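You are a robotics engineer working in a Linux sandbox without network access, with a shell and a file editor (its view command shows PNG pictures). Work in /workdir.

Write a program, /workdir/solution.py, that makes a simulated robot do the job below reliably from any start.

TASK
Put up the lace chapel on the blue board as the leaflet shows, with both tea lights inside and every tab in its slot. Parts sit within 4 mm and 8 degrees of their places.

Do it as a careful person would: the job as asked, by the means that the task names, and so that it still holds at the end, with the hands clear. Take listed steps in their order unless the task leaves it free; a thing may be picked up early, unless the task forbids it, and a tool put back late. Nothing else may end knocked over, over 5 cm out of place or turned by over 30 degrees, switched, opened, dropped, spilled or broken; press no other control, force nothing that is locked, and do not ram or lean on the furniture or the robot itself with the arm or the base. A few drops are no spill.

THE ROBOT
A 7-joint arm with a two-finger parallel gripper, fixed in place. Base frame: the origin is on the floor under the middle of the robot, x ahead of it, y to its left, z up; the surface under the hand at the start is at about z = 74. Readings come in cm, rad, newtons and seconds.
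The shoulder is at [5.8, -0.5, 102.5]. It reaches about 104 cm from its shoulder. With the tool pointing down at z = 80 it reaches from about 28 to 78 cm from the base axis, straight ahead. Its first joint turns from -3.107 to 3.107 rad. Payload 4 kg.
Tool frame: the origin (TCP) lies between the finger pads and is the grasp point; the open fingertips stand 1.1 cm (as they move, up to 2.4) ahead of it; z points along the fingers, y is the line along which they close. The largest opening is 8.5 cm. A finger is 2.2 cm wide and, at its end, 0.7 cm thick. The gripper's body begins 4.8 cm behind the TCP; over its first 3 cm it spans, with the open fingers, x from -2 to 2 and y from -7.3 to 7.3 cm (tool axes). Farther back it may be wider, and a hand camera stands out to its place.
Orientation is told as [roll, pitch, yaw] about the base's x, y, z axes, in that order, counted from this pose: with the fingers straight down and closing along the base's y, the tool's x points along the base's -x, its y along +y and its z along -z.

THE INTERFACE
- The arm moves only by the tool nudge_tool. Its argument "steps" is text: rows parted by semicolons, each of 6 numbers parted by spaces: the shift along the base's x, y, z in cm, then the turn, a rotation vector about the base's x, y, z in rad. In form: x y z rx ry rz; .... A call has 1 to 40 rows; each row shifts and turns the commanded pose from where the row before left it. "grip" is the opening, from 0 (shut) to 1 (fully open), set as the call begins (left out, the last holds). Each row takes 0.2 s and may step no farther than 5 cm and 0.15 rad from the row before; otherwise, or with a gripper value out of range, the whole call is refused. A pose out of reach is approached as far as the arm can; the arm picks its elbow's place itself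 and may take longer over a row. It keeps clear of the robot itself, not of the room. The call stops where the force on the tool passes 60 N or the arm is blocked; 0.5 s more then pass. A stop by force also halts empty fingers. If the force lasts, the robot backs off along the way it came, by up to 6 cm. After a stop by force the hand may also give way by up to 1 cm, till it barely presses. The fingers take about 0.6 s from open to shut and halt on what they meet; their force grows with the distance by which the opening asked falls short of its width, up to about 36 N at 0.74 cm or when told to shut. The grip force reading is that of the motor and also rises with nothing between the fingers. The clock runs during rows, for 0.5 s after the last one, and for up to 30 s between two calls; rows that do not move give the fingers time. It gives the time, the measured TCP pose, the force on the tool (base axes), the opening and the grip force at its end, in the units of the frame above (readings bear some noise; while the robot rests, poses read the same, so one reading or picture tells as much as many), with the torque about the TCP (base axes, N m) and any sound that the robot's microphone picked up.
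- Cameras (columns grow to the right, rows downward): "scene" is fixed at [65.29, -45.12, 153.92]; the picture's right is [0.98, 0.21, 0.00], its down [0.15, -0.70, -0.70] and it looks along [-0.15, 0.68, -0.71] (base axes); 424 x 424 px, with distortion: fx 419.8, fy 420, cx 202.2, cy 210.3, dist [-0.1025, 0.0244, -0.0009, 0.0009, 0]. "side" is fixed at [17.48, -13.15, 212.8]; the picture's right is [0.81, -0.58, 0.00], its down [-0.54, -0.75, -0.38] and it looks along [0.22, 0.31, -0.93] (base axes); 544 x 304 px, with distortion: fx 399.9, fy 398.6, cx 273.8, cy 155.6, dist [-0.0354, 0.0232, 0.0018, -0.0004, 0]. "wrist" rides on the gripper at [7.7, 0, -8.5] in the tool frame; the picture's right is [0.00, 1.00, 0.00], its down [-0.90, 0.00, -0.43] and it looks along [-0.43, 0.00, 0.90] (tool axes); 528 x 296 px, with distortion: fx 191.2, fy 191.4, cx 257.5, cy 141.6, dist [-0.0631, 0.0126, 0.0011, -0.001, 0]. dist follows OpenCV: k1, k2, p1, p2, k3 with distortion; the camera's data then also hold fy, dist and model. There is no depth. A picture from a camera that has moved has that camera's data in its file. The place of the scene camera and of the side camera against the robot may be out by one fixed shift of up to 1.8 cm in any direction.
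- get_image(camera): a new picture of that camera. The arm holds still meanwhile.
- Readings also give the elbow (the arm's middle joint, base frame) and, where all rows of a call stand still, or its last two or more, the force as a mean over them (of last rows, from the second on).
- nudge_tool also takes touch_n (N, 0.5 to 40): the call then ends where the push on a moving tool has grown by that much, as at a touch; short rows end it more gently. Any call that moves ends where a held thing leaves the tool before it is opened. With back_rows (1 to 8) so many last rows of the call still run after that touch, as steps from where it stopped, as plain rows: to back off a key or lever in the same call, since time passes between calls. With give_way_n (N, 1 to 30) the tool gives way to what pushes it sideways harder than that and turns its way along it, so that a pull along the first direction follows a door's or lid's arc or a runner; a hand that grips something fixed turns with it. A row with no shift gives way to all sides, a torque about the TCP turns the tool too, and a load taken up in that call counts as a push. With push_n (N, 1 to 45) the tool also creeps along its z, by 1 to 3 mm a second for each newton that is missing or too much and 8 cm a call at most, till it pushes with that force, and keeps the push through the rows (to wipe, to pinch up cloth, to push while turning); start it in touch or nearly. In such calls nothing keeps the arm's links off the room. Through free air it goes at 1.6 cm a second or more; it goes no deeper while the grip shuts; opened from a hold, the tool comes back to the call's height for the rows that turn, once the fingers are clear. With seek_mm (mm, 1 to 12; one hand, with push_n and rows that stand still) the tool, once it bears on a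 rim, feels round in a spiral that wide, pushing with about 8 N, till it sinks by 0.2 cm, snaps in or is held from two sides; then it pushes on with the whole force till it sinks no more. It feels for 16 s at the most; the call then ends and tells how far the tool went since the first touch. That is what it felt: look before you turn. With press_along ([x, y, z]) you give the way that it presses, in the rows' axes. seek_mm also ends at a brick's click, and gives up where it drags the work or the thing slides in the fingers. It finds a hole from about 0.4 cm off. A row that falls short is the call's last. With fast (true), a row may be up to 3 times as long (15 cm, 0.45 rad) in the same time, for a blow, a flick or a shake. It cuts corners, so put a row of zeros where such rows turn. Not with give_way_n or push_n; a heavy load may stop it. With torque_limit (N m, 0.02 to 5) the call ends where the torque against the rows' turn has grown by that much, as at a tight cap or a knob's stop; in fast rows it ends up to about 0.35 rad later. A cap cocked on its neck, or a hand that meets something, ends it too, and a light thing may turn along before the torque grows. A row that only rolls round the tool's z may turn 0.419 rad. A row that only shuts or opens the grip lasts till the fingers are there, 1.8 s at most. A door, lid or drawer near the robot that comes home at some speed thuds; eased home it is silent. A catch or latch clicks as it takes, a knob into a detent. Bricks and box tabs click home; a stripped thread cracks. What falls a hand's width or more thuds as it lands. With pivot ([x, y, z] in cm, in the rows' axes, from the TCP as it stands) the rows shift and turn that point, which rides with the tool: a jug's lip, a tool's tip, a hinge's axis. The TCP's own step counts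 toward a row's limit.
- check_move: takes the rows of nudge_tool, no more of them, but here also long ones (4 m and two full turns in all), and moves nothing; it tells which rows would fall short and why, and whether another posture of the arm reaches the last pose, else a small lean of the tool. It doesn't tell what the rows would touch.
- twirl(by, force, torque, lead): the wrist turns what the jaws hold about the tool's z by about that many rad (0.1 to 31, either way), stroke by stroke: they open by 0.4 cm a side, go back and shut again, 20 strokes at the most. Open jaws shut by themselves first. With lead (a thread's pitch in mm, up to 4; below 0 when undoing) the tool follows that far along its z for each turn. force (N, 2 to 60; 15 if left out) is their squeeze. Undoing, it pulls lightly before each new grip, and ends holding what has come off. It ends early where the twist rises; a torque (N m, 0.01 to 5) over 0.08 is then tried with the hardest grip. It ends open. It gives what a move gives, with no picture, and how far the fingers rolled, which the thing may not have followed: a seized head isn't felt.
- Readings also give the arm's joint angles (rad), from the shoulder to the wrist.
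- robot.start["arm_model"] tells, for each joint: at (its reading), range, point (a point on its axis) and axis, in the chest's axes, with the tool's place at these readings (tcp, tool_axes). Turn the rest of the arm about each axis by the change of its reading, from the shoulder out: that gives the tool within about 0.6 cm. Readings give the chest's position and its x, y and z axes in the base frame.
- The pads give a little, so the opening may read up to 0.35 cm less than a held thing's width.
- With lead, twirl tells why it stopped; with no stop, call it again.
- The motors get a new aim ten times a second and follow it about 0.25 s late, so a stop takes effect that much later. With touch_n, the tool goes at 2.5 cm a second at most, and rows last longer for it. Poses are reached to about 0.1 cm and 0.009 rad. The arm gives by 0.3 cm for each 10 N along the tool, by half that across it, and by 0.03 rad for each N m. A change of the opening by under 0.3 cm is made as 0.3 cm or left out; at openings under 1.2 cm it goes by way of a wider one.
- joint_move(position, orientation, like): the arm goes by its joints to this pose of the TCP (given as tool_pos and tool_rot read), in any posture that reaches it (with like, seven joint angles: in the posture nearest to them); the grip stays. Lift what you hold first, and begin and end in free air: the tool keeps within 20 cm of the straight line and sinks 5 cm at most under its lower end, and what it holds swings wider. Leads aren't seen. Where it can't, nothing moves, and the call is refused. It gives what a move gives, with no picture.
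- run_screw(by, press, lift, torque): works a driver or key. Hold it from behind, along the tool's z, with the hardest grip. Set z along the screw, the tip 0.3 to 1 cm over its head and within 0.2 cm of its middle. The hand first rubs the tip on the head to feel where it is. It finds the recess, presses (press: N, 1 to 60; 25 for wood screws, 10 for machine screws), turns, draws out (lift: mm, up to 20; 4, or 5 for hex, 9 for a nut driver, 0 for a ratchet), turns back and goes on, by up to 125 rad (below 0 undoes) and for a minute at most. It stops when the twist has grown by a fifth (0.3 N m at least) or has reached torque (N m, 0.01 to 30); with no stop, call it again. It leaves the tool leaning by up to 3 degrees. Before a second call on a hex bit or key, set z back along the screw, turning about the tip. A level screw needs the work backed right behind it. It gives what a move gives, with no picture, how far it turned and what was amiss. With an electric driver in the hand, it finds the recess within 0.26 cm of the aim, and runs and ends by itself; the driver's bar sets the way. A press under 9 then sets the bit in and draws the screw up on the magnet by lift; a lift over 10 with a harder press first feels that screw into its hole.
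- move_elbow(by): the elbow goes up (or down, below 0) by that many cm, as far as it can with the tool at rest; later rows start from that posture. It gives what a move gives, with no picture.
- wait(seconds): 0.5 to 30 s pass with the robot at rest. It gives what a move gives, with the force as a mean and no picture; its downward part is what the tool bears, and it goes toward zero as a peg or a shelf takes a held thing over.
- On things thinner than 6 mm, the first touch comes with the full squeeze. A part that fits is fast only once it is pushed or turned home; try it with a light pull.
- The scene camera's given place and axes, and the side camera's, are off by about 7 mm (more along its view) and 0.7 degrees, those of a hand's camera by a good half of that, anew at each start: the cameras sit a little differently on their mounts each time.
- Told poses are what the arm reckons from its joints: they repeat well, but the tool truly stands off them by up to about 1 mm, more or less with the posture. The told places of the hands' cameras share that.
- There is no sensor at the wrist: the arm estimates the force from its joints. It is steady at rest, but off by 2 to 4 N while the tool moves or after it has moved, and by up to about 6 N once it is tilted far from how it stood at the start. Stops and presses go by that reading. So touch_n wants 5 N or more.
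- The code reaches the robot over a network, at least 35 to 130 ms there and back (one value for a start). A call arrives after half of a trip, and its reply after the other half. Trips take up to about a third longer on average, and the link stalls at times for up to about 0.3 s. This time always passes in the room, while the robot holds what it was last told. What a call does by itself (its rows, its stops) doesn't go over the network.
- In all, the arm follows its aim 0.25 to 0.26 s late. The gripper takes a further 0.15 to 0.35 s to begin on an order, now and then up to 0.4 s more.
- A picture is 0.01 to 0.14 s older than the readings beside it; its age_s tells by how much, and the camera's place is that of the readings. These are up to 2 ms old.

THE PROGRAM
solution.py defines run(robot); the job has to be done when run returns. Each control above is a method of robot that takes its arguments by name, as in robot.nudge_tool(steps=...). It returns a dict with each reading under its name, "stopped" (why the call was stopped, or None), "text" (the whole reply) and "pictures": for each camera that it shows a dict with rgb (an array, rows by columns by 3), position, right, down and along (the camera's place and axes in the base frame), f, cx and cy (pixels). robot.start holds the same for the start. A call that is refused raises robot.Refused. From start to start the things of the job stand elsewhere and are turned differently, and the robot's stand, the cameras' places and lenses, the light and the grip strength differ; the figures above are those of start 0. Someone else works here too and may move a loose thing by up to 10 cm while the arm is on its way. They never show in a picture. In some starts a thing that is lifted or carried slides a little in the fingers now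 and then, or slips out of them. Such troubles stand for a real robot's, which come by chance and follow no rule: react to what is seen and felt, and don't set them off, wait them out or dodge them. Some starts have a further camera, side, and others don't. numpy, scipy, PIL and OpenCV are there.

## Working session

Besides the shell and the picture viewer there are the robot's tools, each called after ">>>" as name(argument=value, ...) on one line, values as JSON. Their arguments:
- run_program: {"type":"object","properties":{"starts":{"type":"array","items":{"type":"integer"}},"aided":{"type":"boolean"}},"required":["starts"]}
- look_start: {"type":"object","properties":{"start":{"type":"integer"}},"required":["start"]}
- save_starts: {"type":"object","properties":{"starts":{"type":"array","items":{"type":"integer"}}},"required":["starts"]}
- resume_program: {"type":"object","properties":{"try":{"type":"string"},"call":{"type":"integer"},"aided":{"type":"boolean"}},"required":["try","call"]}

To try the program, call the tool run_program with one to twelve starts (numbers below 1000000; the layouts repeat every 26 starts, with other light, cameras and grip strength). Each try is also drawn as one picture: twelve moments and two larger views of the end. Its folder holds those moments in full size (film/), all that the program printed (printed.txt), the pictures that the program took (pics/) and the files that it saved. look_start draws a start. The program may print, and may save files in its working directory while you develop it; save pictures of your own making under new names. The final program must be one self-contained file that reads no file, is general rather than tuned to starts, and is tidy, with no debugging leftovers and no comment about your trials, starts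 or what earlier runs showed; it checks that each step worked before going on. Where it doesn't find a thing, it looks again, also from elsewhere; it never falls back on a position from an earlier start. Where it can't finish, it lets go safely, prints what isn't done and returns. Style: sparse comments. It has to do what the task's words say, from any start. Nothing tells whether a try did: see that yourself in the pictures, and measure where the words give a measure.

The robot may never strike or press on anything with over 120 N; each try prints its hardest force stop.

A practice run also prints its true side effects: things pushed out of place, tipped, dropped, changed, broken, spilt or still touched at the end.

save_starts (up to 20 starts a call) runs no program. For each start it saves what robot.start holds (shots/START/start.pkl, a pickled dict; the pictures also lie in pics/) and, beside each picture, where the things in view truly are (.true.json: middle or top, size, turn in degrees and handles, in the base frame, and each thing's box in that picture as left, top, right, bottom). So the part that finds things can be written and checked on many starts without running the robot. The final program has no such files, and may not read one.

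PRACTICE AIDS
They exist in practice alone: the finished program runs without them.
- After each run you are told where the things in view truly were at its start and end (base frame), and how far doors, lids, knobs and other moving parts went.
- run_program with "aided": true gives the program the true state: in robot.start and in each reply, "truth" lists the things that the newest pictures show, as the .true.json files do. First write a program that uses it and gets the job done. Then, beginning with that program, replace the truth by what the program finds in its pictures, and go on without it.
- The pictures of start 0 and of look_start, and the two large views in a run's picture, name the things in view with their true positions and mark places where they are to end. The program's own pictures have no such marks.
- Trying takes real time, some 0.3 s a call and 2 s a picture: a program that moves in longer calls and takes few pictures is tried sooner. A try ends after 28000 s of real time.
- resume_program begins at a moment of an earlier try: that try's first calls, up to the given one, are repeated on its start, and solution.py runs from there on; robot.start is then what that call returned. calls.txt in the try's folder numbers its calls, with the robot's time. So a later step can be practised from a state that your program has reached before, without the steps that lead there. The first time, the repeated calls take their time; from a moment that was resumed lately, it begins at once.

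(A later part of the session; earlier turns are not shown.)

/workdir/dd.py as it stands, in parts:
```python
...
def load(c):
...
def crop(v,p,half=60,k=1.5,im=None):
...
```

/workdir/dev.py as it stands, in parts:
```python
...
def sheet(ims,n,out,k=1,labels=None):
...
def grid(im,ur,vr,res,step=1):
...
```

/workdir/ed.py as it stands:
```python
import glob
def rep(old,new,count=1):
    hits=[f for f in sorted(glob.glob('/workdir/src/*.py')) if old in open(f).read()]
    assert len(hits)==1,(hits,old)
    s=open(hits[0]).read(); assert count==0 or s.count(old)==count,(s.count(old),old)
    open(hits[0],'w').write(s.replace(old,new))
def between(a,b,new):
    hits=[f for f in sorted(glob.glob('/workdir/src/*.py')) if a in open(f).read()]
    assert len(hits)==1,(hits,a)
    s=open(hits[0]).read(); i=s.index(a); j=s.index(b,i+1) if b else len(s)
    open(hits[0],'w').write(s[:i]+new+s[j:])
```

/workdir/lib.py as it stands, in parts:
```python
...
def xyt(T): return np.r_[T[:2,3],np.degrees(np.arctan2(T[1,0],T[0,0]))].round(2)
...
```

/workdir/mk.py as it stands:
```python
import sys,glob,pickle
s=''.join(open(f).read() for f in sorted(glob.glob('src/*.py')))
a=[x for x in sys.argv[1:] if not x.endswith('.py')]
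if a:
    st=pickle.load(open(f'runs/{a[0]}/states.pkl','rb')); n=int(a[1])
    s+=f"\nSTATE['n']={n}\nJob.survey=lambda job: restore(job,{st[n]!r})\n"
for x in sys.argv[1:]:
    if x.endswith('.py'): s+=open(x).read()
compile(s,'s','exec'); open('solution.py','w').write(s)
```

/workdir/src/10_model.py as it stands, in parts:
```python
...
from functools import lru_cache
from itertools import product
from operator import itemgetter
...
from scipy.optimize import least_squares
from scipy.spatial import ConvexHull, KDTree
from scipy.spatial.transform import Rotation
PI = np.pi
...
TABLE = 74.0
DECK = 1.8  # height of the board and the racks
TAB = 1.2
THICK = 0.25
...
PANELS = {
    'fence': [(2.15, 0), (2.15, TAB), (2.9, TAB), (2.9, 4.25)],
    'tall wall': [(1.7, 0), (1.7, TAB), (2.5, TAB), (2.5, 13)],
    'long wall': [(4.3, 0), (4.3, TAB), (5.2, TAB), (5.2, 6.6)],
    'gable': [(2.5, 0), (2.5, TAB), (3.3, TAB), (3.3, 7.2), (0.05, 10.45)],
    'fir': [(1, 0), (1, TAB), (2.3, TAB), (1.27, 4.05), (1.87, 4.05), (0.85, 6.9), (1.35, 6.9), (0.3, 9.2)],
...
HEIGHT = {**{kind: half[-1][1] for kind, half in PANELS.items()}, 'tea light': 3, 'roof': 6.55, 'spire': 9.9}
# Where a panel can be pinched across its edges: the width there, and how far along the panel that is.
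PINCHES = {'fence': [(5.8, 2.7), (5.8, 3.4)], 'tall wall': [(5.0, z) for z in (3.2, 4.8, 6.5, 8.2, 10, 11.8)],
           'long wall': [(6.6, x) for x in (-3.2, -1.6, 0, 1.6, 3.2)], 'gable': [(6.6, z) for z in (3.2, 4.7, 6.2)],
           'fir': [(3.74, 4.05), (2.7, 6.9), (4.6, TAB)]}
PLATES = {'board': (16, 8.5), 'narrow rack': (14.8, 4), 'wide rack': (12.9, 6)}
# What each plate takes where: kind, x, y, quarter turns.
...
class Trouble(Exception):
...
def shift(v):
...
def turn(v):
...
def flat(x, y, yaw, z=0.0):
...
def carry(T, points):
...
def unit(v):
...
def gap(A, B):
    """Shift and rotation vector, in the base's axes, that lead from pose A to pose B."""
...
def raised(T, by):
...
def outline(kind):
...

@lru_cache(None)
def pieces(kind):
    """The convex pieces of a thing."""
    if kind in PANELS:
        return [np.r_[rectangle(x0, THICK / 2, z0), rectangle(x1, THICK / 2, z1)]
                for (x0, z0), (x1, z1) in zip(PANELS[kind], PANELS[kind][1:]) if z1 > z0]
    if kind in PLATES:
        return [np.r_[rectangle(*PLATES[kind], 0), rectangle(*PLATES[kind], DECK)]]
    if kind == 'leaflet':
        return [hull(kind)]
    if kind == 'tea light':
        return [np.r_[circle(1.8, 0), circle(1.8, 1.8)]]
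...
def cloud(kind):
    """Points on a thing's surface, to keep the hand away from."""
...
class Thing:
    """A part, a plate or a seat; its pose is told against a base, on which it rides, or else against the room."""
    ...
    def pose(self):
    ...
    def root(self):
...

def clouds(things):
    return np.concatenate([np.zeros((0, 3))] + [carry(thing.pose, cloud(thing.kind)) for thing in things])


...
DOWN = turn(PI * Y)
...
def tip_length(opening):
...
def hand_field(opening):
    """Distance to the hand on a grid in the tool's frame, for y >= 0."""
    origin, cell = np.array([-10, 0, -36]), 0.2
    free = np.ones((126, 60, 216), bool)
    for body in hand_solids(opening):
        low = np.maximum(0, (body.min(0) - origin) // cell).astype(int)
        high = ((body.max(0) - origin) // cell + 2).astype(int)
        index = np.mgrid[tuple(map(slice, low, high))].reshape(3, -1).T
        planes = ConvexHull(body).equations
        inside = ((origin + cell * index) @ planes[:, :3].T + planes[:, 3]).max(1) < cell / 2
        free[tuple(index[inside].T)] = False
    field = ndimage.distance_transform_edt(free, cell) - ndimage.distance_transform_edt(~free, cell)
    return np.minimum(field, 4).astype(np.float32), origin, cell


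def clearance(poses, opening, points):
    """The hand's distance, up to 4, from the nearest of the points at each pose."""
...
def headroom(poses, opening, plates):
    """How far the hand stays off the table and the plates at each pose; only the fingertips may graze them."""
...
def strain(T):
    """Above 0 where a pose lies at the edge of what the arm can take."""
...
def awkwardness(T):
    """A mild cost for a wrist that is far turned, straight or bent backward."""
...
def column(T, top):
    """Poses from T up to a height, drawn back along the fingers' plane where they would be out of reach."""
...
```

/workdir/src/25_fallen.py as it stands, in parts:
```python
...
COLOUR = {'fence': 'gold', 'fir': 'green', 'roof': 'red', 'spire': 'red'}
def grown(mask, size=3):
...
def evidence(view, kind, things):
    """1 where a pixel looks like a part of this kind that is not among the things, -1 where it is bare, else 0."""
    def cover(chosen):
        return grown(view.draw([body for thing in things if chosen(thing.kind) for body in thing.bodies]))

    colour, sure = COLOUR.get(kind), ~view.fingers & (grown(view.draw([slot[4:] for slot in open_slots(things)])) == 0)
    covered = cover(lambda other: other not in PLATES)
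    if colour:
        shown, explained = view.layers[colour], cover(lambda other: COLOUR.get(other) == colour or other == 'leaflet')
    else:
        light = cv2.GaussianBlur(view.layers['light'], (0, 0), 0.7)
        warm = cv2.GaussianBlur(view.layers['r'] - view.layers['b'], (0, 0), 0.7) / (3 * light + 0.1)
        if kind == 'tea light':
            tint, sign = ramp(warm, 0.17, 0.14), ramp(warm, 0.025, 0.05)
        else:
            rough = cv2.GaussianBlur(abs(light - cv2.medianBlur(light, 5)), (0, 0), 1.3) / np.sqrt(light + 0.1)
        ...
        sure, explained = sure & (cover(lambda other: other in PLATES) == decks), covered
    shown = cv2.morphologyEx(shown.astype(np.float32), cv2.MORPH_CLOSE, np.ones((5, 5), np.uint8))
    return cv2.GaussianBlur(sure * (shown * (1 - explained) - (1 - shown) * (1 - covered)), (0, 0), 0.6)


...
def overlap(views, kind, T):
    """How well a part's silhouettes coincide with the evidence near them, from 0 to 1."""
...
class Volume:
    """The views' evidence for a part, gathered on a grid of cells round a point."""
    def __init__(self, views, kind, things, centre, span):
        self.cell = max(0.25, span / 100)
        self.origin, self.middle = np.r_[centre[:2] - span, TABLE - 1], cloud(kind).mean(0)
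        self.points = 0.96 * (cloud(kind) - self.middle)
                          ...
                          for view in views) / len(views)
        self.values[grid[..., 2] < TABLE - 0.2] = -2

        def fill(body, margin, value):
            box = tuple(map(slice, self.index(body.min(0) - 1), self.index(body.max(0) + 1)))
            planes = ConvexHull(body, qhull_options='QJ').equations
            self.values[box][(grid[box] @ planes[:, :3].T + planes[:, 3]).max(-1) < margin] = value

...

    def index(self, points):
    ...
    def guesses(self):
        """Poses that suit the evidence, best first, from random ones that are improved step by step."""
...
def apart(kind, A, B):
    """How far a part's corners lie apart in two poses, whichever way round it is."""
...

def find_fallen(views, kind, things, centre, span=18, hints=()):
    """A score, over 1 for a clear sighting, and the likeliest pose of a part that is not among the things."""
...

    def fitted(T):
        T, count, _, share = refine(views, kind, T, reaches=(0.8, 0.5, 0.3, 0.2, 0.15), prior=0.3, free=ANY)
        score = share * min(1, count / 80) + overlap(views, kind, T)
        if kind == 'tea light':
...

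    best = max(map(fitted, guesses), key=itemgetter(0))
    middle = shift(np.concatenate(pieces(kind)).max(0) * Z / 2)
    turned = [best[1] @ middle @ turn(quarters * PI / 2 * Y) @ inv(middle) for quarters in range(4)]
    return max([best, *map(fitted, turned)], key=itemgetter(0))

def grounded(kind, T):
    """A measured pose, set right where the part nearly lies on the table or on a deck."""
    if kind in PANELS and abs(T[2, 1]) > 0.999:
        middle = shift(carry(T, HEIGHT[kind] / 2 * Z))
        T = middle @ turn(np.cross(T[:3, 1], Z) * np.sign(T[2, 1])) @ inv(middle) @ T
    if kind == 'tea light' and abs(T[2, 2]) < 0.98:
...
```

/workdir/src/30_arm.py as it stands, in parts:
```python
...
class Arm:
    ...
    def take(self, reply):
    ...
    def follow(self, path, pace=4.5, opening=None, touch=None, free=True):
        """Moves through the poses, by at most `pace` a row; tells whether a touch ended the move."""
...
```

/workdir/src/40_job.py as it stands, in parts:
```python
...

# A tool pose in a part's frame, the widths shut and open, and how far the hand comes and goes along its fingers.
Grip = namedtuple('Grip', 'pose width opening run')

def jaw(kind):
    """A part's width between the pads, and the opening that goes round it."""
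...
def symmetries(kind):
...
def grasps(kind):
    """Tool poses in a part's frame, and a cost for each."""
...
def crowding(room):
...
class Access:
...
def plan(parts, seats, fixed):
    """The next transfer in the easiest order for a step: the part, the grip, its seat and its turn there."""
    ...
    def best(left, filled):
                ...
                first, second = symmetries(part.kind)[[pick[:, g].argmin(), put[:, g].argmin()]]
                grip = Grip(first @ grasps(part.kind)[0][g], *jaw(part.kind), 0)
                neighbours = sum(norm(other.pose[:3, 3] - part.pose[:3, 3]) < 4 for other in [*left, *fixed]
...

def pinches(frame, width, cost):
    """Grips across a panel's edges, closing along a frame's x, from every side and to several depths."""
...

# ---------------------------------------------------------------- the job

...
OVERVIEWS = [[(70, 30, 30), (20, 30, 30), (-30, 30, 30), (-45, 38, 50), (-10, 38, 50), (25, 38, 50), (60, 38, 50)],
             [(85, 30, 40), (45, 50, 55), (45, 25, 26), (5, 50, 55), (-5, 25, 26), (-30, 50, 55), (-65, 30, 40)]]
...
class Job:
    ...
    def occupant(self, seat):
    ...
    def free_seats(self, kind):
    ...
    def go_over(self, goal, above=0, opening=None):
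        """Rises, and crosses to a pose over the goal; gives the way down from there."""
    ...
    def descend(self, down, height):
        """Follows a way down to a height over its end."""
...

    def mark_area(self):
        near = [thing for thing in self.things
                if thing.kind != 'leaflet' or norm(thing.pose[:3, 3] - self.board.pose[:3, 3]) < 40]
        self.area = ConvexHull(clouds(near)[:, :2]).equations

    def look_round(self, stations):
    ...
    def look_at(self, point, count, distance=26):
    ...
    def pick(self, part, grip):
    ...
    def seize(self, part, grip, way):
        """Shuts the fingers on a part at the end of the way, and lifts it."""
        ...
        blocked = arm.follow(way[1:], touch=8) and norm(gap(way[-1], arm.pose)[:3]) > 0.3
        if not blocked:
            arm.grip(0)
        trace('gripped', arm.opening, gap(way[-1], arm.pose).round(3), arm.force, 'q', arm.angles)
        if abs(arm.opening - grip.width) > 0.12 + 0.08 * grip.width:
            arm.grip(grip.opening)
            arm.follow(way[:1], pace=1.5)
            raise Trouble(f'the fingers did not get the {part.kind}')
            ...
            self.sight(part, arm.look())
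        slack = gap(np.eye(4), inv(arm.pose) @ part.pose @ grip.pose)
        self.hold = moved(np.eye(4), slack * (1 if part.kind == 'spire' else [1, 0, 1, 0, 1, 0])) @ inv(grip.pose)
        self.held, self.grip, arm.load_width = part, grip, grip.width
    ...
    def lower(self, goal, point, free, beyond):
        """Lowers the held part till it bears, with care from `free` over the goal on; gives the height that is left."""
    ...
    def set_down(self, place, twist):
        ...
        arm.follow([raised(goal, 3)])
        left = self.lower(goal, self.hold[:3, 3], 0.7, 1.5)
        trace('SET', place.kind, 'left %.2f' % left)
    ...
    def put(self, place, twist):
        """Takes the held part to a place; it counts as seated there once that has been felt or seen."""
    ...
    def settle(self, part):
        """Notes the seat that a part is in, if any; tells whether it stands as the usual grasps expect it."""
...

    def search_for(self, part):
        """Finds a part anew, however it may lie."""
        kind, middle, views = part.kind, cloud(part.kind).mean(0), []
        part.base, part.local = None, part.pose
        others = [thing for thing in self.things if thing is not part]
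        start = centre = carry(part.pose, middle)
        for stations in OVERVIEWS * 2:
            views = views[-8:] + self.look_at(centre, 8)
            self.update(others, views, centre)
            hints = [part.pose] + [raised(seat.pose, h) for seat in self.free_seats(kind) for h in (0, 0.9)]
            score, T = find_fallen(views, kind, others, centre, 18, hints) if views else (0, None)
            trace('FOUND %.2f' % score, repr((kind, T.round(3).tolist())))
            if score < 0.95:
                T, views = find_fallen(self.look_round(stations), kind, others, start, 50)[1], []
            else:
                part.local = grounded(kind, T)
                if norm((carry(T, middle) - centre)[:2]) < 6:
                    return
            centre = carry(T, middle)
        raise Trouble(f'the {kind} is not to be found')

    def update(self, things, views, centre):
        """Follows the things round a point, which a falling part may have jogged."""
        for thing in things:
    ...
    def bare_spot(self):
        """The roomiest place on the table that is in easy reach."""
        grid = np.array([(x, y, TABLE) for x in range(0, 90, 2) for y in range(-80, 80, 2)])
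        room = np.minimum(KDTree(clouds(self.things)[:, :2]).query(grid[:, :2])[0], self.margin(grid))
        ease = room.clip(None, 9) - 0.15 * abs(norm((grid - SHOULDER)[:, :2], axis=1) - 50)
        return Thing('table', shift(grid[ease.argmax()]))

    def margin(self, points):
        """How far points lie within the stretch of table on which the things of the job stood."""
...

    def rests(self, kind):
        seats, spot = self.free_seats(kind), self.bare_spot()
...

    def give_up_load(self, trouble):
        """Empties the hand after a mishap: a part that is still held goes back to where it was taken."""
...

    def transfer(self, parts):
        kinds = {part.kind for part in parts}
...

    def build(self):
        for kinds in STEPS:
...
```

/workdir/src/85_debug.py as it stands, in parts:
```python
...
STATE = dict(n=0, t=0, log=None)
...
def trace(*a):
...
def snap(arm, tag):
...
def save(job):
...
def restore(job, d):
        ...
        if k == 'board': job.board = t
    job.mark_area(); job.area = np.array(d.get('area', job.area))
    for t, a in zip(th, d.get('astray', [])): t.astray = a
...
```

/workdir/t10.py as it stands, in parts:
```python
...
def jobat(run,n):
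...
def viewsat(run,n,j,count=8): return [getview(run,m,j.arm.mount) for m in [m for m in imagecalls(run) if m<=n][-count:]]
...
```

```bash
cd /workdir && cp -r src src_bak2 && cat > e1.py <<'E'
from ed import *
# ---- model
rep("from scipy.spatial import ConvexHull","from scipy.sparse.csgraph import dijkstra\nfrom scipy.spatial import ConvexHull")
between("PINCHES = ","PLATES = ","""PINCHES = {'fence': [(4.3, 0.2), (5.8, 2.6), (5.8, 3.4)], 'fir': [(2, 0.2), (3.74, 4.05), (2.7, 6.9), (4.6, TAB)],
           'tall wall': [(3.4, 0.2)] + [(5, z) for z in (2.5, 4.5, 6.5, 8.2, 10, 11.8)],
           'long wall': [(6.6, x) for x in (0, 1.6, 3.2)], 'gable': [(5, 0.2)] + [(6.6, z) for z in (2.8, 4.7, 6.2)]}
""")
rep('''@lru_cache(None)
def hull(kind):''','''@lru_cache(None)
def middle(kind):
    """About where a part balances."""
    if kind not in PANELS:
        return cloud(kind).mean(0)
    moments = cv2.moments(outline(kind)[:, ::2].astype(np.float32))
    return moments['m01'] / moments['m00'] * Z


@lru_cache(None)
def hull(kind):''')
# ---- finder
rep("""cv2.MORPH_CLOSE, np.ones((5, 5), np.uint8))
    return cv2.GaussianBlur(sure""","""cv2.MORPH_CLOSE, np.ones([9 if kind == 'fence' else 5] * 2))
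    return cv2.GaussianBlur(sure""")
rep("""        shown, explained = view.layers[colour], cover(lambda other: COLOUR.get(other) == colour or other == 'leaflet')
""","""        shown, explained = view.layers[colour], cover(lambda other: COLOUR.get(other) == colour or other == 'leaflet')
        if kind == 'fence':
            shown = np.where(grown((shown > 0.5).astype(np.uint8), 9) > cover(bool), view.layers['yellow'], shown)
""")
rep("""        self.values[grid[..., 2] < TABLE - 0.2] = -2
""","""        self.values[(grid[..., 2] < TABLE - 0.2) | (norm(grid[..., :2], axis=-1) < 22)] = -2
        lonely = KDTree(clouds(things)[:, :2]).query(grid[:, :, :1, :2])[0]
        self.values[(lonely > 12) & (grid[..., 2] > TABLE + 11) | (lonely > 35)] = -2
""")
rep('''def find_fallen(''','''def oddness(kind, T, things):
    """Above 0 for a pose in which a part would float or be sunk into a plate."""
    points = carry(T, cloud(kind))
    sunk = np.zeros(len(points), bool)
    for plate in [thing for thing in things if thing.kind in PLATES]:
        sunk |= (abs(carry(inv(plate.pose), points)) < np.r_[PLATES[plate.kind], DECK] - 0.4).all(1)
        for seat in [seat for seat in plate.seats if seat.kind in PANELS]:
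            sunk &= (abs(carry(inv(seat.pose), points))[:, :2] > [PANELS[seat.kind][0][0] + 0.35, 0.5]).any(1)
    support = min(points[:, 2].min() - TABLE, KDTree(clouds(things)).query(points)[0].min())
    return min(0.5, 0.05 * sunk.sum()) + 0.5 * (support > 1.5)


def find_fallen(''')
rep("score = share * min(1, count / 80) + overlap(views, kind, T)","score = share * min(1, count / 80) + overlap(views, kind, T) - oddness(kind, T, things)")
rep("""    middle = shift(np.concatenate(pieces(kind)).max(0) * Z / 2)
    turned = [best[1] @ middle @ turn(quarters * PI / 2 * Y) @ inv(middle) for quarters in range(4)]""","""    pivot = shift(np.concatenate(pieces(kind)).max(0) * Z / 2)
    turned = [best[1] @ pivot @ turn(quarters * PI / 2 * Y) @ inv(pivot) for quarters in range(4)]""")
rep("""        middle = shift(carry(T, HEIGHT[kind] / 2 * Z))
        T = middle @ turn(np.cross(T[:3, 1], Z) * np.sign(T[2, 1])) @ inv(middle) @ T""","""        pivot = shift(carry(T, middle(kind)))
        T = pivot @ turn(np.cross(T[:3, 1], Z) * np.sign(T[2, 1])) @ inv(pivot) @ T""")
rep("np.r_[centre[:2] - span, TABLE - 1], cloud(kind).mean(0)","np.r_[centre[:2] - span, TABLE - 1], middle(kind)")
# ---- grasps
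between("# A tool pose in a part's frame","def jaw(",'''# The tool's pose in the held part's frame, the widths shut and open, how far the hand comes and goes along its
# fingers, a cost, and where the hand stands as it shuts, if the part only then swings into that pose.
Grip = namedtuple('Grip', 'pose width opening run cost onset', defaults=(0, 0, np.eye(4)))
SCOOP_LEANS = (0, 0.45, -0.45)


''')
rep("Grip(first @ grasps(part.kind)[0][g], *jaw(part.kind), 0)","Grip(first @ grasps(part.kind)[0][g], *jaw(part.kind), cost=total[g])")
between("def pinches(","# ---------------------------------------------------------------- the job",'''def pinches(kind):
    """Grips across a panel's edges, from every side and to several depths."""
    pad = np.array(list(product(np.linspace(-1.1, 1.1, 45), [0], np.linspace(-2.2, 0, 45))))
    for (width, spot), angle, depth in product(PINCHES[kind], np.radians(np.arange(9, 360, 18)), (0.2, 0.55, 1.1)):
        frame = shift([spot, 0, HEIGHT[kind] / 2]) @ turn(PI / 2 * Y) if kind == 'long wall' else shift(spot * Z)
        R = turn(angle * X) @ turn(PI / 2 * Z) @ DOWN
        levels = pad @ R[1, :3] * np.sign(R[1, 2])
        contact = pad[abs(levels.max() - levels - depth + 0.07) < 0.08].mean(0)
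        G = frame @ shift(0.07 * np.sign(R[1, 2]) * Y) @ R @ shift(-tip_length(width) * Z - contact)
        if clearance(G, width + 1.4, cloud(kind))[0] > 0.3:
            yield Grip(G, width, width + 1.4, 5, 6 + 0.4 * norm(frame[:3, 3] - middle(kind))
                       + (0.3 + (1 - R[1, 2] ** 2) * (6 if kind == 'fir' else 1.5)) / depth)


def scoops(kind):
    """Grips by the faces with the fingers aslant to them, one finger reaching under the panel's end."""
    tip = tip_length(THICK)
    for lean, depth, slant in product(SCOOP_LEANS, (1.1, 1.7), (-0.62, -0.35, 0.35, 0.62)):
        reach = outline(kind) @ turn(lean * Y)[:3, 2]
        end = outline(kind)[reach > reach.max() - 0.01].mean(0)
        edge, aside = (tip - depth) * Z, depth * np.tan(slant) / 2 + 0.15 * np.sign(slant)
        yield Grip(shift(end) @ turn(lean * Y) @ DOWN @ shift(-edge), THICK, 2.5, 5, 11 - 3 * depth + 4 * abs(slant),
                   shift(edge) @ turn(slant * X) @ shift(aside * Y - edge))


@lru_cache(None)
def rescue_grips(kind):
    """Grips for a part in any attitude."""
    width, opening = jaw(kind)
    tip, usual = shift(tip_length(width) * Z), list(zip(*grasps(kind)))
    if kind in PANELS:
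        half = np.array(PANELS[kind])
        for side, lean, z, depth in product((1, -1), (0.78, 1), np.arange(2.6, HEIGHT[kind] - 0.8), (1.2, 2)):
            x = np.interp(z + 0.5, half[:, 1], half[:, 0]) - depth
            usual.append((shift([side * x, 0, z]) @ turn(side * lean * Y) @ DOWN @ inv(tip), 9 - 1.5 * depth))
        for side in (1, -1):
            usual.append((shift([side * max(0, half[-1, 0] - 0.7), 0, HEIGHT[kind] - 2]) @ DOWN @ inv(tip), 7))
    else:
        usual += [(G @ tip @ turn(lean * Y) @ inv(tip) @ shift(-0.6 * Z), cost + 3)
                  for G, cost in usual for lean in (-0.2, 0.2) if G[2, 2] > -0.8]
        if kind == 'tea light':
            usual += [(shift(1.8 * Z) @ DOWN @ G, cost) for G, cost in usual]
    grips = [Grip(G, width, opening, 5, cost) for G, cost in usual]
    return grips + [*scoops(kind), *pinches(kind)] if kind in PANELS else grips


def effort(poses, width, opening, things):
    """What it costs to take or leave a part at each of these poses, coming and going along the fingers."""
    stages = [poses @ shift(-d * Z) for d in (0, 2.5, 5)]
    stages += [raised(stages[-1], 5), raised(poses, 3)]
    tilt = np.arccos(np.clip(-poses[:, 2, 2], -1, 1))
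    plates = [thing for thing in things if thing.kind in PLATES]
    floor = np.min([headroom(poses, size, plates) for size in (width, opening)], 0)
    costs = (20 * np.max([strain(stage).clip(0) for stage in stages], 0) + awkwardness(poses)
             + 2 * tilt ** 2 + 100 * (tilt > 1.25) - 300 * floor.clip(None, 0))
    usable = costs < 60
    points = clouds([thing for thing in things if thing.kind not in PLATES])
    points = points[norm(points - poses[:, :3, 3].mean(0), axis=1) < 14 + 2.5 * (points[:, 2] - TABLE)]
    costs[usable] += crowding(np.min([clearance(stage[usable], opening, points) for stage in stages]
                                     + [clearance(poses[usable], width, points)], 0))
    return np.where(usable, costs, 1000)


def efforts(kind, T, grips, things, taking):
    """The effort for a part at one pose, for each of its turns and each grip."""
    blocks = []
    for (width, opening), group in groupby(grips, itemgetter(1, 2)):
        tools = T @ symmetries(kind)[:, None] @ [grip.pose @ grip.onset if taking else grip.pose for grip in group]
        opening = opening if taking else loosened(width, opening)
        blocks.append(effort(tools.reshape(-1, 4, 4), width, opening, things).reshape(tools.shape[:2]))
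    return np.concatenate(blocks, 1)


def loosened(width, opening):
    return 1.3 if width == THICK else opening


def overhangs(kind, things):
    """Places on the decks where a panel can lie with its end over the edge, ready to be scooped."""
    tree, grips, options = KDTree(clouds([thing for thing in things if thing.kind not in PLATES])), [*scoops(kind)], []
    for plate, side, lean in product([thing for thing in things if thing.kind in PLATES], range(4), SCOOP_LEANS):
        out, half = np.roll(PLATES[plate.kind], side)
        lying = turn(PI / 2 * Z) @ turn(PI / 2 * X) @ turn(-lean * Y) @ shift(-middle(kind))
        inset = max(0.6, carry(lying, outline(kind))[:, 0].max() - 2.6)
        for along in np.linspace(2.5 - half, half - 2.5, int(half)):
            place = Thing('deck', turn(side * PI / 2 * Z) @ shift([out - inset, along, DECK + THICK / 2]) @ lying, plate)
            if tree.query(carry(place.pose, cloud(kind)))[0].min() > 1:
                cost = (efforts(kind, place.pose, grips, things, True) + [grip.cost for grip in grips]).min()
                options.append((cost - 0.3 * min(8, tree.query(carry(place.pose, middle(kind)))[0]), place))
    chosen = []
    for cost, place in sorted(options, key=itemgetter(0)):
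        if cost < 60 and all(apart(kind, place.pose, other.pose) > 5 for other in chosen):
            chosen.append(place)
    return chosen[:10]


def plan_rescue(part, rests, things, shunned):
    """The first transfer in the easiest chain that takes a part to a seat of its own, by way of other resting places.
    Each rest is a place and what it costs to end there; the shunned tool poses have been tried."""
    kind, turns, grips = part.kind, symmetries(part.kind), rescue_grips(part.kind)
    own = np.array([grip.cost for grip in grips])
    loose = np.array([grip.width != THICK for grip in grips]) * (1000 if kind == 'fir' else 30)
    tools = part.pose @ turns[:, None] @ [grip.pose for grip in grips]
    start = efforts(kind, part.pose, grips, things, True) + own
    start += sum(8 * (norm(tools - T, axis=(2, 3)) < 1.2) for T in shunned)
    leave = np.array([efforts(kind, place.pose, grips, things, False) + loose * (place.kind in PANELS)
                      for place, _ in rests])
    values = np.array([value for _, value in rests], float)
    onward = (leave.min(1) + values[:, None]).min(0) + own
    for r in np.flatnonzero(np.isinf(values)):
        values[r] = 6 + (efforts(kind, rests[r][0].pose, grips, things, True) + onward).min()
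    total = start.min(0) + leave.min(1) + values[:, None]
    r, g = np.unravel_index(total.argmin(), total.shape)
    trace('RESCUE cost %.1f = pick %.1f (own %.1f) put %.1f then %.1f' % (total[r, g], start[:, g].min(), own[g], leave[r, :, g].min(), values[r]), 'w', grips[g][1:3], 'at', grips[g].pose[:3, 3].round(1), 'dir', grips[g].pose[:3, 2].round(2), 'to', rests[r][0].kind, rests[r][0].root.kind)
    first, second = turns[start[:, g].argmin()], turns[leave[r, :, g].argmin()]
    return grips[g]._replace(pose=first @ grips[g].pose, cost=total[r, g]), rests[r][0], second @ first.T


def plan_push(part, things, margin):
    """The cost and the two ends of a stroke with shut fingers that shoves a part to where it is easier to take."""
    body, centre = carry(part.pose, cloud(part.kind)), carry(part.pose, middle(part.kind))
    plates, tree, options = [thing for thing in things if thing.kind in PLATES], KDTree(clouds(things)), [(np.inf,)]
    level = unit(np.cross(part.pose[:3, 1] + 0.1 * part.pose[:3, 2], Z))
    grips = rescue_grips(part.kind)
    for way, length in product([level, -level, np.cross(level, Z), np.cross(Z, level)], (2, 3.6)):
        pushed = shift(length * way) @ part.pose
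        near = [(tree.query(body + d * way)[0] < 0.3).sum() for d in np.linspace(0, length, 10)]
        if max(near) > near[0] + 8 or margin(centre[None] + length * way) < 1:
            continue
        lane = body[abs((body - centre) @ np.cross(way, Z)) < 0.8]
        spot = centre + (((lane - centre) @ way).min() - 1.9) * way + max(TABLE + 0.03 - centre[2], -1) * Z
        starts = np.array([shift(spot) @ flat(0, 0, np.arctan2(way[1], way[0]) + quarters * PI / 2) @ DOWN
                           @ shift(-tip_length(0) * Z) for quarters in range(4)])
        stroke = np.array([shift(d * way) @ starts for d in np.linspace(0, length + 1, 4)])
        while headroom(stroke[:, 0], 0, plates).min() < 0.15:
            stroke = raised(stroke, 0.04)
        if stroke[0, 0, 2, 3] - tip_length(0) < lane[:, 2].max():
            costs = np.max([effort(poses, 0, 0, things) for poses in stroke], 0)
            after = efforts(part.kind, pushed, grips, things, True) + [grip.cost for grip in grips]
            options.append((costs.min() + after.min() + length, *stroke[[0, -1], costs.argmin()]))
            trace('   push', way.round(2), length, 'cost %.1f then %.1f' % (costs.min(), after.min()))
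    return min(options, key=itemgetter(0))


''')
rep("from itertools import product","from itertools import groupby, product")
# ---- job
rep("""        slack = gap(np.eye(4), inv(arm.pose) @ part.pose @ grip.pose)
""","""        slack = gap(np.eye(4), inv(arm.pose) @ part.pose @ grip.pose @ grip.onset) * (not scooped)
""")
rep("""        if not blocked:
            arm.grip(0)
        trace(""","""        scooped = not np.allclose(grip.onset, np.eye(4))
        if not blocked:
            arm.grip(grip.width - 0.35 if part.kind in PANELS and grip.width > THICK else 0)
        if not blocked and scooped:
            trace('jam', arm.opening, arm.force)
            heel = part.pose @ inv(grip.pose @ grip.onset @ inv(grip.pose)) @ grip.pose @ grip.onset
            arm.follow([shift(heel[:3, 3] * 0 + part.pose[:3, 3] - (way[-1] @ inv(grip.pose))[:3, 3] + 1.5 * Z) @ way[-1]],
                       pace=0.6, free=False)
        trace(""")
rep("""            heel = part.pose @ inv(grip.pose @ grip.onset @ inv(grip.pose)) @ grip.pose @ grip.onset
            arm.follow([shift(heel[:3, 3] * 0 + part.pose[:3, 3] - (way[-1] @ inv(grip.pose))[:3, 3] + 1.5 * Z) @ way[-1]],
                       pace=0.6, free=False)
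""","""            way = [shift(gap(way[-1] @ inv(grip.pose), part.pose)[:3] + 1.5 * Z) @ way[-1]]
            arm.follow(way, pace=0.6, free=False)
""")
rep("if abs(arm.opening - grip.width) > 0.12 + 0.08 * grip.width:","if not -0.15 - 0.25 * (part.kind not in (*PANELS, 'roof')) < arm.opening - grip.width < 0.15 + 0.08 * grip.width:")
rep("left = self.lower(goal, self.hold[:3, 3], 0.7, 1.5)","left = self.lower(goal, self.hold[:3, 3], 0.7, 0.2 if self.held.kind in PANELS else 1.5)")
rep("""        arm.grip(grip.opening)
        clear = arm.aim""","""        arm.grip(loosened(grip.width, grip.opening))
        clear = arm.aim""")
between("    def search_for(","    def update(",'''    def search_for(self, part):
        """Finds a part anew, however it may lie; a faint sighting counts once other views bear it out."""
        kind, views, sightings = part.kind, [], []
        part.base, part.local = None, part.pose
        others = [thing for thing in self.things if thing is not part]
        start = centre = carry(part.pose, middle(kind))
        for distance, stations in zip((26, 31, 23, 28, 34), OVERVIEWS * 3):
            views = views[-8:] + self.look_at(centre, 8, distance) or self.look_round(stations)
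            self.update(others, views, centre)
            hints = [part.pose] + [raised(seat.pose, h) for seat in self.free_seats(kind) for h in (0, 0.9)]
            score, T = find_fallen(views, kind, others, centre, 18, hints + sightings)
            trace('FOUND %.2f' % score, repr((kind, T.round(3).tolist())))
            if score > 0.95 or score > 0.7 and any(apart(kind, T, other) < 1 for other in sightings):
                part.local = grounded(kind, T)
                if norm((carry(T, middle(kind)) - centre)[:2]) < 8:
                    return
            elif score <= 0.7:
                T, views = find_fallen(self.look_round(stations), kind, others, start, 50)[1], []
            sightings += [T] * bool(views)
            centre = carry(T, middle(kind))
        raise Trouble(f'the {kind} is not to be found')

''')
between("    def rests(","    def give_up_load(",'''    def rests(self, kind, things):
        """Where a part can be left, each place with the cost of ending there."""
        rests = [(seat, 0 if seat.base is self.board else 4) for seat in self.free_seats(kind)]
        if kind in PANELS:
            return rests + [(place, np.inf) for place in overhangs(kind, things)]
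        spot = self.bare_spot()
        attitudes = [(np.eye(4), 2)] + [(shift(1.8 * Z) @ turn(PI / 2 * Y), np.inf)] * (kind == 'tea light')
        return rests + [(Thing('table', spot @ turn(yaw * Z) @ U), value)
                        for U, value in attitudes for yaw in np.arange(8) * PI / 4]

    def rescue(self, part, shunned, limit):
        """Takes a stray part one move nearer to a seat, unless that costs more than the limit."""
        arm = self.arm
        self.search_for(part)
        part.astray = not self.settle(part)
        if not part.astray:
            return True
        save(self)
        others = [thing for thing in self.things if thing is not part]
        grip, place, twist = plan_rescue(part, self.rests(part.kind, others), others, shunned)
        cost, *stroke = plan_push(part, others, self.margin) if grip.cost > 50 else [np.inf]
        if min(grip.cost, cost + 25) > limit:
            return False
        if cost + 25 < grip.cost:
            trace('PUSH', cost)
            self.descend(self.go_over(stroke[0], 5, 0), 3)
            if not arm.follow(stroke[:1], touch=6) or norm(gap(stroke[0], arm.pose)[:3]) < 0.3:
                arm.follow(stroke[1:], touch=6)
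            arm.follow(column(arm.aim, arm.aim[2, 3] + 5), pace=1.5)
            return True
        shunned.append(part.pose @ grip.pose)
        goal = part.pose @ grip.pose @ grip.onset
        way = [goal @ shift(-grip.run * Z), goal]
        self.descend(self.go_over(way[0], 3, grip.opening), 0)
        self.seize(part, grip, way)
        snap(self.arm, 'lifted')
        self.put(place, twist)
        return True

''')
rep("return Thing('table', shift(grid[ease.argmax()]))","return shift(grid[ease.argmax()])")
between("    def transfer(","    def build(",'''    def transfer(self, parts, limit):
        """Takes one of the parts from where it stands ready to the board, unless that costs more than the limit."""
        kinds = {part.kind for part in parts}
        seats = [seat for seat in self.board.seats if seat.kind in kinds and not self.occupant(seat)]
        part, grip, seat, twist = plan(parts, seats, [thing for thing in self.things if thing not in parts])
        trace('==', part.kind, xyt(part.pose), 'to', xyt(seat.local), 'grasp', grip.pose[:3, 3].round(1), 'lean %.0f cost %.1f' % (np.degrees(np.arccos(min(1, -grip.pose[2, 2]))), grip.cost))
        if grip.cost > limit:
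            return False
        self.pick(part, grip)
        self.put(seat, twist)
        return True

    def complete(self, kinds):
        """Does one step of the leaflet: stray parts first, easy moves before cramped ones."""
        shunned, mishaps = [], 0
        for _ in range(30):
            strays = [thing for thing in self.things if thing.astray]
            ready = [thing for thing in self.things
                     if thing.kind in kinds and thing.root is not self.board and not thing.astray]
            if not strays and not ready:
                return
            save(self)
            try:
                if not any(any(self.rescue(part, shunned, limit) for part in strays)
                           or ready and self.transfer(ready, limit - 25 if strays else np.inf) for limit in (60, 150)):
                    break
            except Trouble as trouble:
                trace('TROUBLE', trouble, xyt(self.arm.pose), self.arm.pose[2, 3])
                if self.held:
                    self.give_up_load(trouble)
                mishaps += 1
                if mishaps == 10:
                    raise
        raise Trouble(f'the hand cannot get the {(strays + ready)[0].kind} to its place')

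''')
E
python3 e1.py && python3 mk.py && cat > t11.py <<'E'
from t10 import *
import lib
STATE['echo']=0
for run,n,kind,p in (('018_start13',1304,'fence',(48,22,74)),('018_start13',1459,'fence',(50,22,74)),('018_start13',1267,'fence',(46,9,76)),('018_start13',894,'tall wall',(50,9,81)),('018_start5',265,'tall wall',(34,46,81))):
    j=jobat(run,n); V=viewsat(run,n,j); others=[t for t in j.things if not t.astray]
    s,T=find_fallen(V,kind,others,np.array(p,float)); print(kind,round(s,2),T[:3,2],T[:3,3])
    if 'start5' in run: pickle.dump(T,open('T5.pkl','wb'))
E
python3 t11.py; cat > t12.py <<'E'
from t10 import *
STATE['echo']=1
for run,n in eval(sys.argv[1]):
    j=jobat(run,n); part=[t for t in j.things if t.astray][-1]; others=[t for t in j.things if t is not part]
    if run=='018_start5': part.local=pickle.load(open('T5.pkl','rb'))
    print('--',n,part.kind,part.pose[:3,2]); t0=time.time(); R=j.rests(part.kind,others); t1=time.time()
    grip,place,tw=plan_rescue(part,R,others,[]); t2=time.time()
    if grip.cost>40: print('push',plan_push(part,others,j.margin)[0])
    print('   times %.0f %.0f %.0f'%(t1-t0,t2-t1,time.time()-t2),len(R),flush=True)
E
python3 t12.py "[('018_start5',265)]+[('018_start13',n) for n in (157,250,325,409,546,663,728,1267,2138,2166)]"
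```

```text
fence 1.83 [0.001 1.    0.022] [47.956 19.852 74.045]
fence 1.79 [ 0.058  0.998 -0.015] [50.744 19.543 74.173]
fence 0.67 [-0.636  0.024  0.771] [46.198  9.01  75.635]
tall wall 1.42 [0.002 0.004 1.   ] [50.537  8.843 74.641]
tall wall 0.94 [-0.221 -0.215  0.951] [35.066 47.343 75.501]
-- 265 tall wall [-0.221 -0.215  0.951]
RESCUE cost 23.4 = pick 23.4 (own 9.1) put 0.0 then 0.0 w (0.25, 2.5) at [-0.   0.  14.3] dir [ 0.  0. -1.] to tall wall board
   times 1 7 0 7
-- 157 gable [ 0.948 -0.07  -0.31 ]
RESCUE cost 27.5 = pick 9.0 (own 7.7) put 0.1 then 18.4 w (6.6, 8.0) at [ 0.  -1.7  5. ] dir [0.   0.99 0.16] to deck board
   times 1 4 0 10
-- 250 gable [-1.     0.005 -0.   ]
RESCUE cost 26.4 = pick 7.9 (own 7.7) put 0.1 then 18.4 w (6.6, 8.0) at [ 0.  -1.7  5. ] dir [0.   0.99 0.16] to deck board
   times 1 3 0 10
-- 325 gable [-0.571 -0.014  0.821]
RESCUE cost 3.2 = pick 3.0 (own 1.0) put 0.2 then 0.0 w (0.25, 1.3) at [-0.   0.   9.7] dir [ 0.  0. -1.] to gable board
   times 1 3 0 7
-- 409 long wall [-0.582  0.021  0.813]
RESCUE cost 61.5 = pick 61.5 (own 4.3) put 0.0 then 0.0 w (0.25, 1.3) at [-1.6  0.   7.2] dir [ 0.13  0.   -0.99] to long wall board
   push [-0.03 -1.    0.  ] 2 cost 0.7 then 10.7
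   push [-0.03 -1.    0.  ] 3.6 cost 0.7 then 5.8
   push [ 0.03  1.   -0.  ] 2 cost 0.7 then 10.0
   push [ 0.03  1.   -0.  ] 3.6 cost 0.7 then 5.2
   push [-1.    0.03  0.  ] 2 cost 0.0 then 25.4
   push [-1.    0.03  0.  ] 3.6 cost 15.0 then 7.9
   push [ 1.   -0.03  0.  ] 2 cost 94.6 then 9.6
   push [ 1.   -0.03  0.  ] 3.6 cost 93.7 then 7.5
push 9.511279316596111
   times 1 4 6 10
-- 546 tall wall [0.024 0.97  0.243]
RESCUE cost 4.8 = pick 3.2 (own 2.2) put 1.6 then 0.0 w (0.25, 1.3) at [ 0.7  0.  11. ] dir [-0.61  0.   -0.79] to tall wall board
   times 0 5 0 9
-- 663 tall wall [ 1.   -0.02  0.  ]
RESCUE cost 27.9 = pick 8.3 (own 8.3) put 1.1 then 18.4 w (5, 6.4) at [0.  2.  7.9] dir [ 0.   -0.99 -0.16] to deck board
   times 1 6 0 9
-- 728 tall wall [-0.708 -0.706 -0.   ]
RESCUE cost 26.7 = pick 8.1 (own 7.8) put 0.1 then 18.4 w (5, 6.4) at [ 0.  -2.   6.8] dir [0.   0.99 0.16] to deck board
   times 1 5 0 9
-- 1267 fence [-1.     0.013  0.   ]
RESCUE cost 27.5 = pick 8.6 (own 8.5) put 0.4 then 18.5 w (4.3, 5.699999999999999) at [-0.  -2.1 -0. ] dir [ 0.    0.99 -0.16] to deck narrow rack
   times 1 10 0 14
-- 2138 fir [-0.03  -0.867  0.498]
RESCUE cost 9.8 = pick 4.5 (own 3.4) put 1.3 then 4.0 w (0.25, 1.3) at [-1.8  0.   7. ] dir [ 0.71  0.   -0.71] to fir wide rack
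   times 1 10 0 14
-- 2166 fir [-0.805 -0.594 -0.   ]
RESCUE cost 12.2 = pick 12.2 (own 10.2) put 0.0 then 0.0 w (0.25, 2.5) at [-0.   0.  10.5] dir [ 0.  0. -1.] to fir board
   times 1 8 0 14
```

```bash
cd /workdir && cat > e2.py <<'E'
from ed import *
rep('''def clouds(things):''','''def outside(body, points):
    """How far points lie outside a convex body; below 0 within it."""
    planes = ConvexHull(body, qhull_options='QJ').equations
    return (points @ planes[:, :-1].T + planes[:, -1]).max(-1)


def clouds(things):''')
rep("""        planes = ConvexHull(body).equations
        inside = ((origin + cell * index) @ planes[:, :3].T + planes[:, 3]).max(1) < cell / 2
        free[tuple(index[inside].T)] = False""","""        free[tuple(index[outside(body, origin + cell * index) < cell / 2].T)] = False""")
rep("""            planes = ConvexHull(body, qhull_options='QJ').equations
            self.values[box][(grid[box] @ planes[:, :3].T + planes[:, 3]).max(-1) < margin] = value""","""            self.values[box][outside(body, grid[box]) < margin] = value""")
rep("""    plates, tree, options = [thing for thing in things if thing.kind in PLATES], KDTree(clouds(things)), [(np.inf,)]""","""    plates, options = [thing for thing in things if thing.kind in PLATES], [(np.inf,)]""")
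rep("""        near = [(tree.query(body + d * way)[0] < 0.3).sum() for d in np.linspace(0, length, 10)]
        if max(near) > near[0] + 8 or margin(centre[None] + length * way) < 1:""","""        swept = np.linspace(body, body + length * way, 30)
        free = np.array([outside(piece, swept) for thing in things for piece in thing.bodies])
        if ((free[:, 0] > 0.3) & (free.min(1) < -0.03)).sum() > 3 or outside(area, (centre + length * way)[:2]) > -1:""")
rep("def plan_push(part, things, margin):","def plan_push(part, things, area):")
rep("plan_push(part, others, self.margin)","plan_push(part, others, self.area)")
rep("""        self.area = ConvexHull(clouds(near)[:, :2]).equations""","""        points = clouds(near)[:, :2]
        self.area = points[ConvexHull(points).vertices]""")
rep("""    def mark_area(self):
""","""    def mark_area(self):
        \"\"\"Notes the stretch of table on which the things of the job stand.\"\"\"
""")
between("    def margin(","    def rests(","")
rep("self.margin(grid))","-outside(self.area, grid[:, :2]))")
rep("job.mark_area(); job.area = np.array(d.get('area', job.area))","job.mark_area()")
E
python3 e2.py; sed -i 's/j.margin/j.area/' t12.py; python3 t12.py "[('018_start13',409)]"
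rm -f v/a.png; cat > t13.py <<'E'
from t10 import *
ims=[]
for run,n,kind,p in (('018_start13',1267,'fence',(46,9,76)),):
    j=jobat(run,n); V=viewsat(run,n,j); others=[t for t in j.things if not t.astray]
    s,T=find_fallen(V,kind,others,np.array(p,float)); print(s)
    ims+=[crop(v,p,60,1.4) for v in V]+[crop(v,p,60,1.4,np.repeat((L(v)*127+128).astype(np.uint8)[...,None],3,2)) for L in (lambda v:v.layers['found'],lambda v:v.layers['gold']*2-1) for v in V]
sheet(ims,8,'v/a.png',1,['']*len(ims))
E
python3 t13.py
```

```text
-- 409 long wall [-0.582  0.021  0.813]
RESCUE cost 61.5 = pick 61.5 (own 4.3) put 0.0 then 0.0 w (0.25, 1.3) at [-1.6  0.   7.2] dir [ 0.13  0.   -0.99] to long wall board
   push [-0.03 -1.    0.  ] 2 cost 0.7 then 10.0
   push [-0.03 -1.    0.  ] 3.6 cost 0.7 then 7.8
   push [ 0.03  1.   -0.  ] 2 cost 0.7 then 10.3
   push [ 0.03  1.   -0.  ] 3.6 cost 0.7 then 6.5
   push [ 1.   -0.03  0.  ] 2 cost 101.2 then 9.6
   push [ 1.   -0.03  0.  ] 3.6 cost 100.3 then 7.5
push 10.835053202273627
   times 2 6 5 10
0.6685666969844307
```

View /workdir/v/a.png

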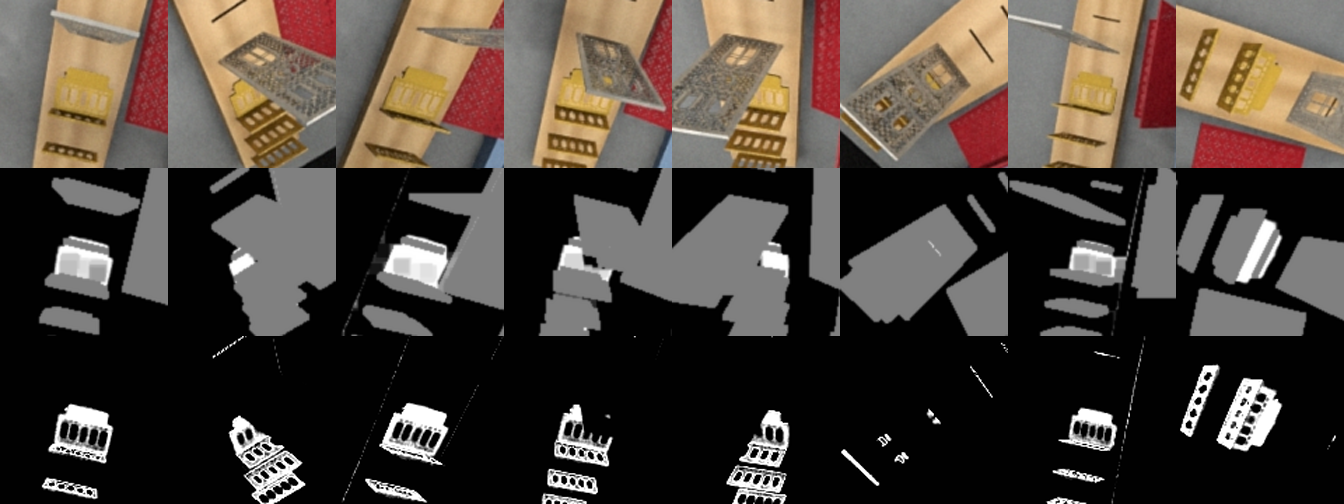

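```bash
cd /workdir && cat > t13.py <<'E'
from t10 import *
STATE['echo']=1
run,n,kind,p=('018_start13',1267,'fence',(46,9,76))
j=jobat(run,n); V=viewsat(run,n,j); others=[t for t in j.things if not t.astray]; part=[t for t in j.things if t.astray][0]
s,T=find_fallen(V,kind,others,np.array(p,float)); print(s)
print(overlap(V,kind,part.pose),oddness(kind,part.pose,others),overlap(V,kind,T),oddness(kind,T,others))
vol=Volume(V,kind,others,np.array(p,float),18)
for U in (part.pose,T,*vol.guesses()[::30]): print(vol.score(U[:3,:3],carry(U,middle(kind))),U[:3,2],U[:3,3])
E
python3 t13.py
```

```text
   fit 0.04 18 0.1 [43.2  8.7 78.9] [ 0.53  0.04 -0.85]
   fit 0.14 11 0.18 [45.1 10.9 77.1] [ 0.13 -0.99 -0.09]
   fit 0.46 9 0.05 [46.1  8.1 75.7] [-0.64  0.44  0.63]
   fit 0.48 8 0.19 [45.1  7.3 77. ] [0.01 1.   0.01]
   fit 0.67 12 0.07 [46.2  9.  75.6] [-0.64  0.02  0.77]
   fit 0.64 10 0.13 [45.   6.7 76.7] [-0.2   0.95  0.24]
   fit 0.44 14 0.13 [46.1  8.8 75.6] [-0.67  0.08  0.74]
   fit 0.36 29 0.43 [45.  11.6 77.3] [ 0.24 -0.97  0.09]
   fit 0.13 17 0.1 [43.3  9.2 78.8] [ 0.56 -0.1  -0.82]
   fit 0.06 8 0.18 [44.7  7.4 77.3] [-0.14  0.99  0.02]
0.6685666969844307
0.8307813 0.0 0.6578524 0.0
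0.18458822496565844 [-1.     0.013  0.   ] [47.344  8.814 75.925]
0.26932135870877827 [-0.636  0.024  0.771] [46.198  9.01  75.635]
0.3480490414304011 [0.039 0.998 0.043] [45.253  6.701 76.771]
0.3308472227497215 [ 0.038 -0.998 -0.059] [45.078 10.897 77.089]
0.32481940455464925 [-0.562  0.064  0.824] [46.13   8.327 75.694]
0.31901460635334133 [-0.318 -0.891  0.325] [45.76  11.174 76.379]
0.3106850019269592 [-0.318 -0.002  0.948] [46.07   8.738 75.627]
```

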